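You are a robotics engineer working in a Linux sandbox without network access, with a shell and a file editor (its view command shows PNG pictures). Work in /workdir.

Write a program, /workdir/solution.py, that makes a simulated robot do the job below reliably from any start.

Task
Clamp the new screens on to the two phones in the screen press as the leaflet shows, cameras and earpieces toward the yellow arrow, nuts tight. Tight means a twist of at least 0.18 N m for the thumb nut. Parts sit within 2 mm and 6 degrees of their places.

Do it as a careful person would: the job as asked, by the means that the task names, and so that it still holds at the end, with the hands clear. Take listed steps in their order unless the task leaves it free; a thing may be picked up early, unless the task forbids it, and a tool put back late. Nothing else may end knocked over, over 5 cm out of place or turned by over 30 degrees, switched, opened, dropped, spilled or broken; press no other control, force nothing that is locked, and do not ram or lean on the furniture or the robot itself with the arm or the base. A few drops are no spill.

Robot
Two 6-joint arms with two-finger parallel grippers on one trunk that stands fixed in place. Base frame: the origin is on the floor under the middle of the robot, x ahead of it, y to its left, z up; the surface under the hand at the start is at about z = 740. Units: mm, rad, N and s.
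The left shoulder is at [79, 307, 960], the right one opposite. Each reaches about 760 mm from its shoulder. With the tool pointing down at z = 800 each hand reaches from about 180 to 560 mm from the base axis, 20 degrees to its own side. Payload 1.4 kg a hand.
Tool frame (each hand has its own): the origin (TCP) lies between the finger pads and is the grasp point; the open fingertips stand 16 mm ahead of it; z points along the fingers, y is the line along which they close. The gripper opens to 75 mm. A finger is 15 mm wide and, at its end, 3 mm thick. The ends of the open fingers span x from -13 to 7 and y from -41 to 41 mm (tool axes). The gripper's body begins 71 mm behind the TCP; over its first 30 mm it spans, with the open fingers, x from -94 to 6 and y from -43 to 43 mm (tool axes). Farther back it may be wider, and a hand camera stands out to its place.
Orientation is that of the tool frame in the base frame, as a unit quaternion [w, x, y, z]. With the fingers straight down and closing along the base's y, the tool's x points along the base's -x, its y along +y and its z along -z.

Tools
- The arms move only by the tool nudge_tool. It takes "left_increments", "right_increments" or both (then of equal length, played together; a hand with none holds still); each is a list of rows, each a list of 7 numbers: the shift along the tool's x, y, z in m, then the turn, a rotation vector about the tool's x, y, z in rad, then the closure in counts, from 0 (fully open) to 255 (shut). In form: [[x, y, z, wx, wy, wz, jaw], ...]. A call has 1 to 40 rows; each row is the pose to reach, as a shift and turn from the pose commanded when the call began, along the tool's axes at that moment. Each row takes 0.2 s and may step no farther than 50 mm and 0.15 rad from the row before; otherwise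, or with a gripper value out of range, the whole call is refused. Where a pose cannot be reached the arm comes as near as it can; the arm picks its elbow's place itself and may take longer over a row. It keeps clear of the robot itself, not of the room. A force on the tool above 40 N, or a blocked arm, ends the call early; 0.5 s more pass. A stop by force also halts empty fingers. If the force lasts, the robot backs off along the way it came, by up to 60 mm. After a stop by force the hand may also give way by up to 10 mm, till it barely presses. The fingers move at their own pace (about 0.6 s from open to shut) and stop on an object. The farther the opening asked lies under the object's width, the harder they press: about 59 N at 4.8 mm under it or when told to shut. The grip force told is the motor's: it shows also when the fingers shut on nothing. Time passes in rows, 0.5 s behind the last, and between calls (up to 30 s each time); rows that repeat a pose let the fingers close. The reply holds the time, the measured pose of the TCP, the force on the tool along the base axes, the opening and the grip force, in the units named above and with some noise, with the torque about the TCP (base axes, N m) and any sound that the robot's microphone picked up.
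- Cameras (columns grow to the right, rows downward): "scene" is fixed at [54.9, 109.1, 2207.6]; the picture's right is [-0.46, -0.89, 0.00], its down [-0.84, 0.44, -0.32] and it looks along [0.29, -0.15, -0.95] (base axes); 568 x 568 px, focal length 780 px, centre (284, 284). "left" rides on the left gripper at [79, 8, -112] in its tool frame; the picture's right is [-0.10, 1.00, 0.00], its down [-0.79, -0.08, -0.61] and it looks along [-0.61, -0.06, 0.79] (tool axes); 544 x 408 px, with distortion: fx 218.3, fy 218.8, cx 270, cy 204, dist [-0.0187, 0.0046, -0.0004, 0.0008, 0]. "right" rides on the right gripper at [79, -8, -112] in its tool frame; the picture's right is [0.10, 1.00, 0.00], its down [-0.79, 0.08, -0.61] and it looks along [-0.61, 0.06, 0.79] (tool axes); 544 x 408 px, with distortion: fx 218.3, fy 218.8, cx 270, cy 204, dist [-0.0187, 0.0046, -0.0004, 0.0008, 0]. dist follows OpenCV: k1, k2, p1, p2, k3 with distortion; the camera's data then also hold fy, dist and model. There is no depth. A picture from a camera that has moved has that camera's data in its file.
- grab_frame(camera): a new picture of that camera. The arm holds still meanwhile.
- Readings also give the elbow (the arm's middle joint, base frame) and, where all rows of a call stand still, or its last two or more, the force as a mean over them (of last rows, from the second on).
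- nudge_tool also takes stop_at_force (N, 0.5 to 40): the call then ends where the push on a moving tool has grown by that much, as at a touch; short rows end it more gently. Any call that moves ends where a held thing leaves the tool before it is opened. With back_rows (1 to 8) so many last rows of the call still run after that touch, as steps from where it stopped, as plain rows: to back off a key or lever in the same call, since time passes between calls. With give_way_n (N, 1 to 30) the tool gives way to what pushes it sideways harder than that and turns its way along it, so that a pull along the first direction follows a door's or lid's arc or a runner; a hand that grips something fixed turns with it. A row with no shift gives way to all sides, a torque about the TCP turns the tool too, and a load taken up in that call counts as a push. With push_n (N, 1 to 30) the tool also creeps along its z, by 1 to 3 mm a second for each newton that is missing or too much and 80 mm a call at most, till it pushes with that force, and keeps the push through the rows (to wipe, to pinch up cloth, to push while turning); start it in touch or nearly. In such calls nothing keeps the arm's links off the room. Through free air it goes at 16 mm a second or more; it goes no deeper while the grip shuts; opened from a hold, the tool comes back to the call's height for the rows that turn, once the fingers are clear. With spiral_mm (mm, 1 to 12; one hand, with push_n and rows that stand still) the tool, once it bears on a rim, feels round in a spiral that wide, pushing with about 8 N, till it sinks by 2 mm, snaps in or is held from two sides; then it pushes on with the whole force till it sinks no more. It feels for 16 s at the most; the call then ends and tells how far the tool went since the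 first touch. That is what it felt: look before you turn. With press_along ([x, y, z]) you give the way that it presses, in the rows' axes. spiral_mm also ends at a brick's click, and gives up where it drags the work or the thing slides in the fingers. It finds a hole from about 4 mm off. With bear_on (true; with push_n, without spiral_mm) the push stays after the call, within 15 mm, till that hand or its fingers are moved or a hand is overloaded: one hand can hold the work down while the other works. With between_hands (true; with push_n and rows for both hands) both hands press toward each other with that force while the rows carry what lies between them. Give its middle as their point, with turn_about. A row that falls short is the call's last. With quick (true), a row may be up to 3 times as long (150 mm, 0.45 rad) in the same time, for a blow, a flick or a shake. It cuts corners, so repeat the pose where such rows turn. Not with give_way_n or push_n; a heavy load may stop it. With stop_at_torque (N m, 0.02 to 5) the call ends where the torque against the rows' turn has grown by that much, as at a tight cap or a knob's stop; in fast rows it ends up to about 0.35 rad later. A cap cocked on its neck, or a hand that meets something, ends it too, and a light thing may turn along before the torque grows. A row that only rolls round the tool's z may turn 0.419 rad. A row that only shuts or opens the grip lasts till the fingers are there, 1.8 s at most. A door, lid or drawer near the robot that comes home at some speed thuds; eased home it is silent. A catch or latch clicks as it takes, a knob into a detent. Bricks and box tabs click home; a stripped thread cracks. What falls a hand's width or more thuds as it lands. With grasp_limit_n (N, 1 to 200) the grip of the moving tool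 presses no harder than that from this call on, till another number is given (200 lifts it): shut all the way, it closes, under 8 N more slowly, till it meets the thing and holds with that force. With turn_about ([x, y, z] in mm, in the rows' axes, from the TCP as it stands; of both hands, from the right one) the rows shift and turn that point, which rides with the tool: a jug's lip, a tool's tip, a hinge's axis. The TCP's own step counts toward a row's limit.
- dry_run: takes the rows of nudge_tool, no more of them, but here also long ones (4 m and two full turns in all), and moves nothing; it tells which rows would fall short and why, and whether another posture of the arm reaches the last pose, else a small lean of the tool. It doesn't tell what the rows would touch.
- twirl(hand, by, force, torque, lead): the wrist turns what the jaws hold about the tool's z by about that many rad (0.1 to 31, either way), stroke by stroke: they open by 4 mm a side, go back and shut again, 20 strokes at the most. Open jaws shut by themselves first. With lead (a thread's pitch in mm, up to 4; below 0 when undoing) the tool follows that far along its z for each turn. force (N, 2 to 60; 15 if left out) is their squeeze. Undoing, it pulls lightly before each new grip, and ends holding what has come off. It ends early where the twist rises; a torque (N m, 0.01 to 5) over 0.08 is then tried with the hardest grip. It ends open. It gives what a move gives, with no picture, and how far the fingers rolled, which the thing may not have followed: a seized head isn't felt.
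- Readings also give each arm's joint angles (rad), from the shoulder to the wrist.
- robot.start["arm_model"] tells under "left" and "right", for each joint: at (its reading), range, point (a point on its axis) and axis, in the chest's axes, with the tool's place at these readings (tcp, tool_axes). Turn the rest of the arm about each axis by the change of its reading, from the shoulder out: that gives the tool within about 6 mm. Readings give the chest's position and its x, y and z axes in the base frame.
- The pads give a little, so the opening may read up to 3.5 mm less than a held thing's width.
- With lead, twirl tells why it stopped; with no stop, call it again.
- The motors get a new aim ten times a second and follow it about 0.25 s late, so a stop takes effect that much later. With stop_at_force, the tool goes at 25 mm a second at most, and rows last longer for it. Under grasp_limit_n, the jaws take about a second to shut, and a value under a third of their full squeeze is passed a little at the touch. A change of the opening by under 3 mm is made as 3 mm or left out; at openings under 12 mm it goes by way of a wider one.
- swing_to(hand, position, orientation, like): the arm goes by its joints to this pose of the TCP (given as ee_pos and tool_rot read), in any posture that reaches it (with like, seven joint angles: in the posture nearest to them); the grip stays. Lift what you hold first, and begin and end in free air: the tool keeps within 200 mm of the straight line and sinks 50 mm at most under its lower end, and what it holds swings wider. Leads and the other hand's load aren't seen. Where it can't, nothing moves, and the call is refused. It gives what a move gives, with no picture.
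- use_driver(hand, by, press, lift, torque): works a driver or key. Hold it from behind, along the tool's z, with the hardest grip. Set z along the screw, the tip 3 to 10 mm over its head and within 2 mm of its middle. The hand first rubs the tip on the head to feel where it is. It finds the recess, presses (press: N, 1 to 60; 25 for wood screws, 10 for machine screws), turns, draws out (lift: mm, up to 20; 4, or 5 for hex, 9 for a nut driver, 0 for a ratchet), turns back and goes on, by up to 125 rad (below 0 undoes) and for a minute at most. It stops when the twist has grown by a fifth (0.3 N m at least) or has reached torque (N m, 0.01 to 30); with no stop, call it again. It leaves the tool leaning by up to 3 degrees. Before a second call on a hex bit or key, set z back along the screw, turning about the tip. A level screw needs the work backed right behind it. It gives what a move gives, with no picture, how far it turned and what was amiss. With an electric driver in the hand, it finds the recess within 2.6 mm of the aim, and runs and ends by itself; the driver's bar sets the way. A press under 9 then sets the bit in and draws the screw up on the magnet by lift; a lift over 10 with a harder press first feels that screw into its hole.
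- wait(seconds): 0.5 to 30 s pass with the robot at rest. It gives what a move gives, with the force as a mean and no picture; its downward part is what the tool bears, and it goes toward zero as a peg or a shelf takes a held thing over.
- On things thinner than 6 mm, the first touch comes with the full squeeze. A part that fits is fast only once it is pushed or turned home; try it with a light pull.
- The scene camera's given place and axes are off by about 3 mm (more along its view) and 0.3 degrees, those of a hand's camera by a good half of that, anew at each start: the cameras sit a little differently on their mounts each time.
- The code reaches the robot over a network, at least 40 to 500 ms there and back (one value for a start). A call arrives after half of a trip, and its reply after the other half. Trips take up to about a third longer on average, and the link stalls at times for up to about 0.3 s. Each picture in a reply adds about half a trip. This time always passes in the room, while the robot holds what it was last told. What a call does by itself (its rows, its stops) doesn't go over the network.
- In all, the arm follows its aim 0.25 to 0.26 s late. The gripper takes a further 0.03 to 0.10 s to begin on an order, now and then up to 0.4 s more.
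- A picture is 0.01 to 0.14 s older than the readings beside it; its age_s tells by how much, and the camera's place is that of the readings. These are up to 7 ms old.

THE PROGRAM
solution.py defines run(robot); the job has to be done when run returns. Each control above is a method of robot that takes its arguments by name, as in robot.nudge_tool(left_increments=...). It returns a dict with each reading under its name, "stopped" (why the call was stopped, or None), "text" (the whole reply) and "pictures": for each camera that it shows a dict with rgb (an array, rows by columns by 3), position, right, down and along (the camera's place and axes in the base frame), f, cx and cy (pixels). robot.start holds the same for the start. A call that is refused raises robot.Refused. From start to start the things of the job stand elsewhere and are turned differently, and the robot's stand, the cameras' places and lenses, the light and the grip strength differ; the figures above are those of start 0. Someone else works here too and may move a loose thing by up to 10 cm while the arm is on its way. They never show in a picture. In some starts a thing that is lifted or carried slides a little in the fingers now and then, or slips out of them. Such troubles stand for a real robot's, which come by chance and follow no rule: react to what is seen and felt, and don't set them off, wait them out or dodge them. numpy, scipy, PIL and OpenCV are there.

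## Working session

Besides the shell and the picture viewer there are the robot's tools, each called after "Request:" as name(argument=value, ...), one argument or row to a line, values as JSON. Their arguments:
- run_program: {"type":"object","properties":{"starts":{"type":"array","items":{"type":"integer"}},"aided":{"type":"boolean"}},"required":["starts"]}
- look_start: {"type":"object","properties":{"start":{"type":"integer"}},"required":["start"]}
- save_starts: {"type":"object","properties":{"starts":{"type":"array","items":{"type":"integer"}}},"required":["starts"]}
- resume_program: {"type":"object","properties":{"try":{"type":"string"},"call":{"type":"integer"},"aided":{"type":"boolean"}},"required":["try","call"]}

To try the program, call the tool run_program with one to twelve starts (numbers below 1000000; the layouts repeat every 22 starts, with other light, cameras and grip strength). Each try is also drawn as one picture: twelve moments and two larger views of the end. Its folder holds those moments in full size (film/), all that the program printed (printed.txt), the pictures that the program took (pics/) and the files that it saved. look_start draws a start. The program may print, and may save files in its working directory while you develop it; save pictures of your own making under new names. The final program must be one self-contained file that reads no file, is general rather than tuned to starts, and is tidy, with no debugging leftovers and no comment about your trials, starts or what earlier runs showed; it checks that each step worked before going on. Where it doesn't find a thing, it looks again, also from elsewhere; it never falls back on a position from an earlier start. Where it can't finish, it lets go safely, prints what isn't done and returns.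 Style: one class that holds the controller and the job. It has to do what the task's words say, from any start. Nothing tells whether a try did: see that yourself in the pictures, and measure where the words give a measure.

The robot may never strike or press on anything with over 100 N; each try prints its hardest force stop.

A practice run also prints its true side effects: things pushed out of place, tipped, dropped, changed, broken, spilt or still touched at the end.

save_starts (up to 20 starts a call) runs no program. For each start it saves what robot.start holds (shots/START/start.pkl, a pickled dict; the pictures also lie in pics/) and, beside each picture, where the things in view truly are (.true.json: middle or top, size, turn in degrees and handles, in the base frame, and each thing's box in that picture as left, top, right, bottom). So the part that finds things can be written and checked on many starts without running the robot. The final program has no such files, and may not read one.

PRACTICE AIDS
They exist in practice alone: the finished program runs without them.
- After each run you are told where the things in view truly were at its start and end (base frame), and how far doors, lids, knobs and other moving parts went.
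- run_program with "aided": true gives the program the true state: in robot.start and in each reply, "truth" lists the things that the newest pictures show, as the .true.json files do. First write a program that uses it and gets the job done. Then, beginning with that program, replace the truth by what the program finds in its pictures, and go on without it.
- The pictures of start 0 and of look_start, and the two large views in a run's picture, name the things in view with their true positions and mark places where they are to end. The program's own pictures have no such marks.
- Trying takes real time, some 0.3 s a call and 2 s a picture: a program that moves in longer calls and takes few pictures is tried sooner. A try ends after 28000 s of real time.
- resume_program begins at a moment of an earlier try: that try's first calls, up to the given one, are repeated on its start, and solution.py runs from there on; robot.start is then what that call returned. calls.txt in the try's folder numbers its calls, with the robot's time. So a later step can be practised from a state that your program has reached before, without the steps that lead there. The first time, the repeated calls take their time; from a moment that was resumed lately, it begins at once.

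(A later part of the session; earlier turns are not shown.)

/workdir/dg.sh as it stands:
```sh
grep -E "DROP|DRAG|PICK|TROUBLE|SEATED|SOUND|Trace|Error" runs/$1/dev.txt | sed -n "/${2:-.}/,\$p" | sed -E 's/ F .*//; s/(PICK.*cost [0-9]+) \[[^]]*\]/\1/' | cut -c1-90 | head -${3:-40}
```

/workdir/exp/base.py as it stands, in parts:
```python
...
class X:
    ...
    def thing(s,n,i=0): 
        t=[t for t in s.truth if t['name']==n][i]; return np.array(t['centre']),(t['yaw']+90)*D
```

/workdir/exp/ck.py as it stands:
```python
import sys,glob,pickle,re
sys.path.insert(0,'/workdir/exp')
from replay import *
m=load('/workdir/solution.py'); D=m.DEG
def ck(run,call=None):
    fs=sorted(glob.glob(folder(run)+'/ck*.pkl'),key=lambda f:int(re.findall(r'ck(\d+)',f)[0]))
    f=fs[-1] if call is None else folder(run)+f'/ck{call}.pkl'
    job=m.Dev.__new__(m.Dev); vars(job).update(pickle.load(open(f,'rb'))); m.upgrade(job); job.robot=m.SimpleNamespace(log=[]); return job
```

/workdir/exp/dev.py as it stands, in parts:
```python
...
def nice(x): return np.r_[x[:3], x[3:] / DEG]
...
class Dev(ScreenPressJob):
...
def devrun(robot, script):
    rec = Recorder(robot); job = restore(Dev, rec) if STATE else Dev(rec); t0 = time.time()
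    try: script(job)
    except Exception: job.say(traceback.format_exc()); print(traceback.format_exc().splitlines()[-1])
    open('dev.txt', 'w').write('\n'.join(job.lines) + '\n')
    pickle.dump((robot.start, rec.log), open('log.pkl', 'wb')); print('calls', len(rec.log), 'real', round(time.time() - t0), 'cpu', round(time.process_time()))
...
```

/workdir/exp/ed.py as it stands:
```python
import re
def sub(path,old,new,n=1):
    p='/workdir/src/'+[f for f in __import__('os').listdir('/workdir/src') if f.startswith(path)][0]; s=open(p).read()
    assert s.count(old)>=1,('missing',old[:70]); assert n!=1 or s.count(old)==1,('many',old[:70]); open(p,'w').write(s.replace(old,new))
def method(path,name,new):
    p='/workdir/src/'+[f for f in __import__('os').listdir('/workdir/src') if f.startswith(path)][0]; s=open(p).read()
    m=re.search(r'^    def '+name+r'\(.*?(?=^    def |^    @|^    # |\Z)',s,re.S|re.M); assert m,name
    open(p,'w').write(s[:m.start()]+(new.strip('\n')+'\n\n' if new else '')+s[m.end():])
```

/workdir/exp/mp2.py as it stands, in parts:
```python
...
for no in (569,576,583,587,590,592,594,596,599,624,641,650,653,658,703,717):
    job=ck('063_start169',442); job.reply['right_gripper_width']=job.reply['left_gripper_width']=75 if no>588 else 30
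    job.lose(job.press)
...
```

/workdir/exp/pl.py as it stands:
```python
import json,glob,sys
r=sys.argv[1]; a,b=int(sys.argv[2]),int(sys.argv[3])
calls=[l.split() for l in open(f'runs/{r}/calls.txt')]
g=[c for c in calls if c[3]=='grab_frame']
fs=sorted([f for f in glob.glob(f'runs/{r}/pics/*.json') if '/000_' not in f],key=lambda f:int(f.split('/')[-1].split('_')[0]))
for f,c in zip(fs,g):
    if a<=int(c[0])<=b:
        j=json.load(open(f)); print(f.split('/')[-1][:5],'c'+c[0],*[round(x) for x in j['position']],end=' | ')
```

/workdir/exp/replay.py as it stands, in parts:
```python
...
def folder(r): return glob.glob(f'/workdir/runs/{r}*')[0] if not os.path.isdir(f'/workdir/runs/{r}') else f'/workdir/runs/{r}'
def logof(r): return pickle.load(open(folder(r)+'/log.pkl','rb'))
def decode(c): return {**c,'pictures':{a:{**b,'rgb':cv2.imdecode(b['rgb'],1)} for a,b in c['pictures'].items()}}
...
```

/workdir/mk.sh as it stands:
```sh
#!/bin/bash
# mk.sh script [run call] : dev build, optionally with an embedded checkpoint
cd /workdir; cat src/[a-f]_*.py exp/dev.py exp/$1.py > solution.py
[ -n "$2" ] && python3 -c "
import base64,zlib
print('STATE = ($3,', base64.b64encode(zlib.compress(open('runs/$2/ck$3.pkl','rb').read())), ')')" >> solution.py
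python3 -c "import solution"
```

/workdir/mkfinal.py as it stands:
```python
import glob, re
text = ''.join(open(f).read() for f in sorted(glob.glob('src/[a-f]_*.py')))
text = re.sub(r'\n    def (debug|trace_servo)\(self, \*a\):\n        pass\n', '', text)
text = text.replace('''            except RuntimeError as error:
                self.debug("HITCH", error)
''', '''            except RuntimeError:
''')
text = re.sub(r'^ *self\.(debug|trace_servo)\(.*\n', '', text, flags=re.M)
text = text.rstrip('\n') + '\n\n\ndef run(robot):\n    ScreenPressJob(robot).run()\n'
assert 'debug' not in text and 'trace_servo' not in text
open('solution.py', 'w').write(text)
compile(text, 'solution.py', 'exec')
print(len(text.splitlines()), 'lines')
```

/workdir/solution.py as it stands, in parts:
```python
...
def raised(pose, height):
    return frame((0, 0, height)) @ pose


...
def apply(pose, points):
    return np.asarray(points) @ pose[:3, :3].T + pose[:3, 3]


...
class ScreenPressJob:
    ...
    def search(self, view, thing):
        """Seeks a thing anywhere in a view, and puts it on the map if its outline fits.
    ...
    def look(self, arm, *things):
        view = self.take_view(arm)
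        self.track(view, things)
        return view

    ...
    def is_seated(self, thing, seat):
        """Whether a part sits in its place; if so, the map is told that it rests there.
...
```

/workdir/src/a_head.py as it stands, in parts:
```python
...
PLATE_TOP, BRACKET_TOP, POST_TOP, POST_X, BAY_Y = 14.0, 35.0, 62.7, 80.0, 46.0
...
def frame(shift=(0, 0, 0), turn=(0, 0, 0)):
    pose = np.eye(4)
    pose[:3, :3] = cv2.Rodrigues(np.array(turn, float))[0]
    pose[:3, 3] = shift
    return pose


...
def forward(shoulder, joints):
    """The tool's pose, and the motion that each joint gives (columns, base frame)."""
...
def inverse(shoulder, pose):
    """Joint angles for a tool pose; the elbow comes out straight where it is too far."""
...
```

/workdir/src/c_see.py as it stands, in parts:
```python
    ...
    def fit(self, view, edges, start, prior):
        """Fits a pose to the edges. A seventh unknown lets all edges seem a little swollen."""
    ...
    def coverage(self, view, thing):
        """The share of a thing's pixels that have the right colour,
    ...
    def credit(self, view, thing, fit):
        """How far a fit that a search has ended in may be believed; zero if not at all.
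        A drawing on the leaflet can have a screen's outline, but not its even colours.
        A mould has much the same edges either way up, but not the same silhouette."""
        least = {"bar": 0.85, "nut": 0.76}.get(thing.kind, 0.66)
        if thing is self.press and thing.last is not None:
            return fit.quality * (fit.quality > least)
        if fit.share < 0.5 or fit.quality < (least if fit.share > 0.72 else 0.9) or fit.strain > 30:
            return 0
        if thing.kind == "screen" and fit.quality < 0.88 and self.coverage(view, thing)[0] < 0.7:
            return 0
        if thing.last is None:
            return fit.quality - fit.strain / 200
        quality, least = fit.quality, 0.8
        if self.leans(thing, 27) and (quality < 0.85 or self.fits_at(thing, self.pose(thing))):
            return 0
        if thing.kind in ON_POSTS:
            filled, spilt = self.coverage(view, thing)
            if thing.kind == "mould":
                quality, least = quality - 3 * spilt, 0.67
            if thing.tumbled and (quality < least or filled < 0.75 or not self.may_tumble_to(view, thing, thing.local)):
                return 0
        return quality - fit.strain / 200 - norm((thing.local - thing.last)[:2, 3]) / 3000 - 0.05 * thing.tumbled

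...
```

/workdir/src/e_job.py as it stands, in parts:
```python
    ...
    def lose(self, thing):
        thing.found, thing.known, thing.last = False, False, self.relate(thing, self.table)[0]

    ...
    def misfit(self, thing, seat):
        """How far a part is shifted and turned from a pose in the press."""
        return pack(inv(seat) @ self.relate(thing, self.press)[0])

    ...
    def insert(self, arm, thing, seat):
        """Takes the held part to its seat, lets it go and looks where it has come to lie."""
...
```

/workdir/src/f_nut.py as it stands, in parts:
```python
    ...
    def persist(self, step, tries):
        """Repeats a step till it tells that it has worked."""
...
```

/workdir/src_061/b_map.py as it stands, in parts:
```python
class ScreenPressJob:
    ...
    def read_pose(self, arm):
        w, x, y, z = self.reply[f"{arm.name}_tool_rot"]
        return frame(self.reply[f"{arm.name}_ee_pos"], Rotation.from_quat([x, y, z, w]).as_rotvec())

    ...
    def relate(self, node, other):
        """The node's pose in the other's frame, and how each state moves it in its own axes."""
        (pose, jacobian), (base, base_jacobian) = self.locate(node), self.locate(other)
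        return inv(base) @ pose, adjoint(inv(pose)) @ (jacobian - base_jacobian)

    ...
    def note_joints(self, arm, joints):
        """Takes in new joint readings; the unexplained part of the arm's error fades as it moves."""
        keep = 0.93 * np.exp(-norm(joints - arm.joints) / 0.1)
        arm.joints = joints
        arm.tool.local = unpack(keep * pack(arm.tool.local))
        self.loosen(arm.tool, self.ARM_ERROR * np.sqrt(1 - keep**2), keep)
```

Request:
resume_program(
  try="061_start169",
  call=507,
)

```text
start 169: the program ran to its end; ended at 2494 s after 413 calls; force stops 0; side effects: none; picture: runs/064_start169/film.png
truly, at the start (base frame, mm): screen press middle [475.0, -49.0, 777.0], turned -90.0 degrees; blue phone mould middle [521.0, 110.0, 756.0], turned -93.0 degrees; screenless blue phone middle [382.0, 277.0, 760.0], turned -110.0 degrees; black phone screen middle [525.0, 224.0, 758.0], turned -110.0 degrees; pressure pad middle [330.0, 119.0, 749.0], turned -95.0 degrees; pressure bar middle [275.0, -40.0, 750.0], turned -2.0 degrees; red phone mould middle [527.0, -216.0, 756.0], turned -88.0 degrees; screenless red phone middle [320.0, -332.0, 760.0], turned -89.0 degrees; white phone screen middle [472.0, -330.0, 758.0], turned -89.0 degrees; pressure pad middle [324.0, -199.0, 749.0], turned -101.0 degrees; pressure bar middle [333.0, -35.0, 750.0], turned -1.0 degrees; thumb nut middle [655.0, 42.0, 753.0], turned -87.0 degrees; thumb nut middle [719.0, 137.0, 753.0], turned 91.0 degrees; thumb nut middle [633.0, -14.0, 753.0], turned 169.0 degrees; thumb nut middle [599.0, -313.0, 753.0], turned -168.0 degrees; brown parts mat middle [454.0, 251.0, 751.0], turned -110.0 degrees
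truly, at the end (base frame, mm): screen press middle [445.0, -91.0, 777.0], turned -113.0 degrees; blue phone mould middle [463.0, -48.0, 770.0], turned -113.0 degrees; screenless blue phone middle [462.0, -48.0, 771.0], turned -113.0 degrees; black phone screen middle [463.0, -49.0, 775.0], turned -113.0 degrees; pressure pad middle [462.0, -48.0, 780.0], turned -113.0 degrees; pressure bar middle [426.0, -133.0, 788.0], turned -114.0 degrees; red phone mould middle [426.0, -133.0, 770.0], turned -114.0 degrees; screenless red phone middle [427.0, -133.0, 771.0], turned -114.0 degrees; white phone screen middle [426.0, -133.0, 775.0], turned -114.0 degrees; pressure pad middle [426.0, -133.0, 780.0], turned -114.0 degrees; pressure bar middle [462.0, -49.0, 788.0], turned -113.0 degrees; thumb nut middle [537.0, -80.0, 801.0], turned -159.0 degrees; thumb nut middle [390.0, -17.0, 801.0], turned 57.0 degrees; thumb nut middle [500.0, -165.0, 801.0], turned 106.0 degrees; thumb nut middle [353.0, -101.0, 801.0], turned 38.0 degrees; green cable box middle [379.0, 412.0, 757.0], turned -96.0 degrees
truly, parts that move: return box right front ear turns from 90 (shut) to 0 (open) degrees: 0 at the start, 0 to 0 on the way, 0 at the end; return box right side turns from 90 (shut) to 0 (open) degrees: 0 at the start, 0 to 0 on the way, 0 at the end
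Trying again: the press is not where it was.
Both screens are clamped on, and all four nuts are tight.
calls 413 real 1831 cpu 58
```

```bash
cd /workdir && python3 exp/pl.py 061_start170 115 132; echo; sed -n 118,128p runs/061_start170/calls.txt | tr '\n' '|'; cat > exp/x16.py <<'E'
def screens(job):
    h = PLATE_TOP + job.moulds[0].size[2] + job.phones[0].size[2]; s = job.black_screen
    seat = frame((*job.moulds[0].local[:2, 3], h))
    job.lose(s); s.last = job.relate(job.press, job.table)[0] @ frame((0, 6, 19)) @ seat
    job.persist(partial(job.advance, s, seat), 12); s.done = True
    print('seated', nice(job.misfit(s, seat)))
Dev.assemble = screens
def script(job):
    job.reply = job.robot.start
    for arm in job.arms:
        job.note_joints(arm, inverse(arm.shoulder, job.read_pose(arm)))
        arm.command, arm.anchored = forward(arm.shoulder, arm.joints + arm.sag)[0], False
    job.arms[0].parked, job.arms[1].parked = True, False
    job.run()
def run(robot): devrun(robot, script)
E
./mk.sh x16 063_start170 111
```

```text
145_l c116 374 334 877 | 147_l c118 374 334 875 | 149_l c120 322 172 889 | 156_l c126 366 100 1007 | 158_l c128 317 100 1018 | 161_l c130 380 44 986 | 163_l c132 345 88 953 | 
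118 247.2 s grab_frame|119 252.7 s nudge_tool|120 252.8 s grab_frame|121 257.2 s nudge_tool|122 259.3 s nudge_tool|123 260.6 s nudge_tool|124 261.6 s swing_to|125 265.1 s nudge_tool|126 265.2 s grab_frame|127 272.4 s nudge_tool|128 272.6 s grab_frame|
```

Request:
resume_program(
  try="061_start170",
  call=123,
)

```text
start 170: the program ran to its end; ended at 273 s after 6 calls; force stops 0; side effects: none; picture: runs/065_start170/film.png
truly, at the start (base frame, mm): screen press middle [421.0, 45.0, 773.0], turned -85.0 degrees; blue phone mould middle [440.0, 221.0, 752.0], turned -82.0 degrees; screenless blue phone middle [307.0, 327.0, 756.0], turned -90.0 degrees; black phone screen middle [459.0, 327.0, 754.0], turned -90.0 degrees; pressure pad middle [266.0, 196.0, 745.0], turned -100.0 degrees; pressure bar middle [224.0, 14.0, 747.0], turned -4.0 degrees; red phone mould middle [521.0, -332.0, 752.0], turned -94.0 degrees; screenless red phone middle [323.0, -233.0, 756.0], turned -86.0 degrees; white phone screen middle [475.0, -222.0, 754.0], turned -86.0 degrees; pressure pad middle [298.0, -139.0, 745.0], turned -88.0 degrees; pressure bar middle [282.0, 34.0, 747.0], turned 4.0 degrees; thumb nut middle [566.0, 129.0, 750.0], turned -45.0 degrees; thumb nut middle [462.0, -139.0, 750.0], turned -165.0 degrees; thumb nut middle [601.0, -22.0, 750.0], turned -90.0 degrees; thumb nut middle [593.0, -77.0, 750.0], turned -159.0 degrees; beige parts mat middle [399.0, -228.0, 747.0], turned -86.0 degrees
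truly, at the end (base frame, mm): screen press middle [421.0, 45.0, 773.0], turned -85.0 degrees; blue phone mould middle [416.0, 91.0, 766.0], turned -85.0 degrees; screenless blue phone middle [416.0, 91.0, 767.0], turned -85.0 degrees; black phone screen middle [416.0, 91.0, 771.0], turned -84.0 degrees; pressure pad middle [266.0, 196.0, 745.0], turned -100.0 degrees; pressure bar middle [224.0, 14.0, 747.0], turned -4.0 degrees; red phone mould middle [425.0, -1.0, 766.0], turned -85.0 degrees; screenless red phone middle [425.0, -1.0, 767.0], turned -85.0 degrees; white phone screen middle [475.0, -222.0, 754.0], turned -86.0 degrees; pressure pad middle [298.0, -139.0, 745.0], turned -88.0 degrees; pressure bar middle [282.0, 34.0, 747.0], turned 4.0 degrees; thumb nut middle [566.0, 129.0, 750.0], turned -45.0 degrees; thumb nut middle [462.0, -139.0, 750.0], turned -165.0 degrees; thumb nut middle [601.0, -22.0, 750.0], turned -90.0 degrees; thumb nut middle [593.0, -77.0, 750.0], turned -159.0 degrees; green cable box middle [271.0, 485.0, 754.0], turned -89.0 degrees
seated [-0.5  0.3 -0.   0.  -0.  -0.1]
Both screens are clamped on, and all four nuts are tight.
calls 6 real 6 cpu 1
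```

```bash
cd /workdir && ./mk.sh x5 && cd exp && cat > bs3.py <<'E'
from ck import *
import copy, numpy as np, sys
for run in ('063_start170','063_start169'):
    L=open(folder(run)+'/dev.txt').read().splitlines()
    a=[int(l[1:l.index(']')]) for l in L if 'PICK black' in l][0]; b=[int(l[1:l.index(']')]) for l in L if 'SEATED black' in l][0]
    job=ck(run,a); s=job.black_screen; job.lose(s); _,log=logof(run)
    for arm in job.arms: arm.mounts=[np.mean(arm.mounts,0)]*30
    seat=m.frame((*job.moulds[0].local[:2,3],28.4)); s.last=job.relate(job.press,job.table)[0]@m.raised(seat,19)
    first=lambda v,t,g=job.guesses: [next(g(v,t))]
    for k in range(a,b):
        n,kw,c=log[k]
        if n!='grab_frame': job.reply=c; continue
        job.robot=m.SimpleNamespace(log=[],grab_frame=lambda camera:decode(c))
        v=job.look([x for x in job.arms if x.name==kw['camera']][0]); job.robot=m.SimpleNamespace(log=[])
        j2,v2=copy.deepcopy((job,v)); g=j2.guesses; j2.guesses=lambda v,t:[next(g(v,t))]; j2.lines.clear(); j2.search(v2,j2.black_screen)
        t=job.relate(v.arm.tool,job.press)[0]; tip=m.apply(t,(0,0,16))-seat[:3,3]
        print(run[-3:],k+1,'tips',tip.round(),'found',j2.black_screen.found,'seated',j2.is_seated(j2.black_screen,seat),[l[-12:] for l in j2.lines])
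E
python3 bs3.py; cd .. && python3 mkfinal.py && awk 'length>120' solution.py; grep -n "debug\|trace_servo" solution.py; python3 -c "import solution"
```

```text
170 114 tips [ 65. 232.  30.] found False seated False []
170 116 tips [ 66. 231. -15.] found False seated False []
170 118 tips [ 65. 232. -16.] found False seated False []
170 120 tips [ 63. 232. -17.] found False seated False []
170 122 tips [ 64. 232. -19.] found False seated False []
170 124 tips [-1. 85. -6.] found False seated False [' 0.55 0.79 6']
170 126 tips [-2.  1. 15.] found False seated False [' 0.76 0.63 4']
170 128 tips [ 0. -0.  9.] found False seated False ['0.63 0.67 10']
170 130 tips [-0.  0.  1.] found False seated False [' 0.56 0.72 7']
170 133 tips [-3.  1. 41.] found True seated True [' 0.85 0.78 1']
169 143 tips [ 56. 227.  31.] found False seated False [' 0.40 0.84 8']
169 145 tips [ 53. 228. -15.] found False seated False [' 0.27 0.87 5']
169 147 tips [ 54. 228. -17.] found False seated False [' 0.23 0.92 5']
169 149 tips [ 3. 85. -4.] found False seated False []
169 151 tips [ 3.  1. 21.] found False seated False []
169 153 tips [ 3. -0. 13.] found False seated False []
169 155 tips [ 4. -0.  6.] found False seated False [' 0.57 0.76 5']
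169 157 tips [2. 0. 4.] found False seated False [' 0.54 0.78 8']
169 160 tips [ 1.  1. 41.] found True seated True [' 0.82 0.92 0']
1952 lines
```

```bash
cd /workdir && cat > /tmp/e5.py <<'E'
import sys; sys.path.insert(0,'/workdir/exp')
from ed import *
sub('c_','''        A drawing on the leaflet can have a screen's outline, but not its even colours.''','''        A drawing on the leaflet or a bare phone in the press can have a screen's outline, but not its even colours.''')
sub('c_','''        if thing.kind == "screen" and fit.quality < 0.88 and self.coverage(view, thing)[0] < 0.7:
''','''        doubtful = fit.quality < 0.88 or thing.local[2, 3] > PLATE_TOP + 6
        if thing.kind == "screen" and doubtful and self.coverage(view, thing)[0] < 0.7:
''')
E
python3 /tmp/e5.py; ./mk.sh x5 && cd exp && cat > bs4.py <<'E'
from ck import *
import copy, numpy as np, os
runs=[os.path.basename(os.path.dirname(f)) for f in sorted(glob.glob('/workdir/runs/0[4-6]*/log.pkl'))][::-1]; n=0
for run in runs:
    L=open(folder(run)+'/dev.txt').read().splitlines()
    if not any('PICK blue mould' in l and int(l[1:l.index(']')])<120 for l in L): continue
    out=[]
    for key in ('SEATED blue phone','SEATED black'):
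        b=[int(l[1:l.index(']')]) for l in L if key in l][:1]
        if not b or not os.path.exists(folder(run)+f'/ck{b[0]}.pkl'): continue
        job=ck(run,b[0]); s=job.black_screen; job.lose(s); c=logof(run)[1][b[0]-1]
        for arm in job.arms: arm.mounts=[np.mean(arm.mounts,0)]*30
        seat=m.frame((*job.moulds[0].local[:2,3],28.4)); s.last=job.relate(job.press,job.table)[0]@m.raised(seat,19)
        job.robot=m.SimpleNamespace(log=[],grab_frame=lambda camera:decode(c[2]))
        v=job.look([x for x in job.arms if x.name==c[1]['camera']][0]); g=job.guesses; job.guesses=lambda v,t:[next(g(v,t))]; job.lines.clear(); job.search(v,s)
        f=s.found; ok=job.is_seated(s,seat); s.found=True
        out.append(f'{key[7:]}: {f} {ok} {job.coverage(v,s)[0]:.2f} {[l[-12:] for l in job.lines]}')
    print(run,*out); n+=1
    if n>13: break
E
python3 bs4.py
```

```text
063_start170 blue phone: False False 0.10 [] black: True True 0.93 [' 0.85 0.78 1']
063_start169 blue phone: False False 0.09 [] black: True True 0.95 [' 0.82 0.92 0']
058_start165 blue phone: False False 0.11 []
057_start165
054_start138 blue phone: False False 0.13 [' 0.63 0.64 5'] black: False False 0.96 [' 0.67 0.74 5']
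049_start99 blue phone: False False 0.13 [] black: True True 0.99 [' 0.84 0.68 2']
049_start97 blue phone: False False 0.12 [' 0.72 0.65 3'] black: True True 0.99 [' 0.68 0.93 0']
049_start95 blue phone: False False 0.14 [] black: True False 0.99 [' 0.85 0.66 2']
049_start92 blue phone: False False 0.11 [' 0.79 0.56 7'] black: True False 0.98 [' 0.62 0.90 1']
049_start124 blue phone: False False 0.11 [' 0.67 0.56 7'] black: True False 0.99 [' 0.60 0.94 1']
049_start122 blue phone: False False 0.09 [] black: True True 0.99 [' 0.79 0.96 0']
049_start116 blue phone: False False 0.10 [' 0.68 0.57 3'] black: False False 0.95 [' 0.70 0.77 4']
049_start112 blue phone: False False 0.08 [] black: True True 0.99 [' 0.79 0.89 0']
049_start111 blue phone: False False 0.09 [] black: True True 0.98 [' 0.82 0.88 1']
```

```bash
cd /workdir/exp && sed -e 's/f=s.found; ok/f=s.found and m.nice(job.misfit(s,seat)); ok/' -e "s/('SEATED blue phone','SEATED black')/('SEATED black',)/" -e "s/print(run,\*out)/print(run,*out,[l[25:56] for l in L if 'SEATED black' in l][:1])/" bs4.py > bs5.py && python3 bs5.py
```

```text
063_start170 black: [ 1.1  0.1 -0.7  0.1 -0.3  0. ] True 0.93 [' 0.85 0.78 1'] [' [ 0.3  0.  -0.3  0.2 -0.5  0.1']
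063_start169 black: [ 0.1  0.3 -0.1  0.2 -0.2 -0.1] True 0.95 [' 0.82 0.92 0'] [' [-0.2  0.4 -0.   0.2 -0.2 -0.1']
058_start165 []
057_start165 []
054_start138 black: False False 0.96 [' 0.67 0.74 5'] [' [-0.5 -3.5  1.2  0.   1.  -0. ']
049_start99 black: [ 1.9 -0.4 -1.1 -0.   0.2 -0.5] True 0.99 [' 0.84 0.68 2'] [' [ 0.3 -0.3 -0.2  0.1 -0.5 -0.3']
049_start97 black: [ 1.5  0.1 -0.3  0.   0.4 -0.1] True 0.99 [' 0.68 0.93 0'] [' [ 1.1  0.4 -0.1  0.1  0.4 -0. ']
049_start95 black: [ 2.5 -0.6 -1.   0.3  0.5 -0.4] False 0.99 [' 0.85 0.66 2'] [' [ 0.2 -0.5 -0.2  0.1 -0.7 -0.2']
049_start92 black: [ 2.5 -0.5 -0.2  0.1  0.4 -0.6] False 0.98 [' 0.62 0.90 1'] [' [ 1.5 -0.2  0.2  0.1  0.4 -0.4']
049_start124 black: [ 2.6 -0.  -0.3  0.1  0.4 -0.1] False 0.99 [' 0.60 0.94 1'] [' [ 1.9  0.2  0.2  0.2  0.4 -0.1']
049_start122 black: [ 1.1  0.  -0.1 -0.2  0.6 -0.2] True 0.99 [' 0.79 0.96 0'] [' [ 0.7 -0.   0.2 -0.1  0.6 -0.2']
049_start116 black: False False 0.95 [' 0.70 0.77 4'] [' [-0.1 -4.   1.1 -0.2  0.8  0.1']
049_start112 black: [ 0.8  0.1 -0.2 -0.1  0.  -0.6] True 0.99 [' 0.79 0.89 0'] [' [ 0.3  0.2  0.1  0.2 -0.  -0.6']
049_start111 black: [ 1.6 -0.  -0.5 -0.3  0.5 -0.2] True 0.98 [' 0.82 0.88 1'] [' [-0.1  0.  -0.1 -0.3 -0.2 -0.3']
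```

```bash
cd /workdir && python3 mkfinal.py && awk 'length>120' solution.py; grep -n "debug\|trace_servo" solution.py; python3 -c "import solution"; cp solution.py solution_066.py; rm -rf src_066; cp -r src src_066; diff solution_061.py solution.py | grep -c '^[<>]'
```

```text
1953 lines
93
```

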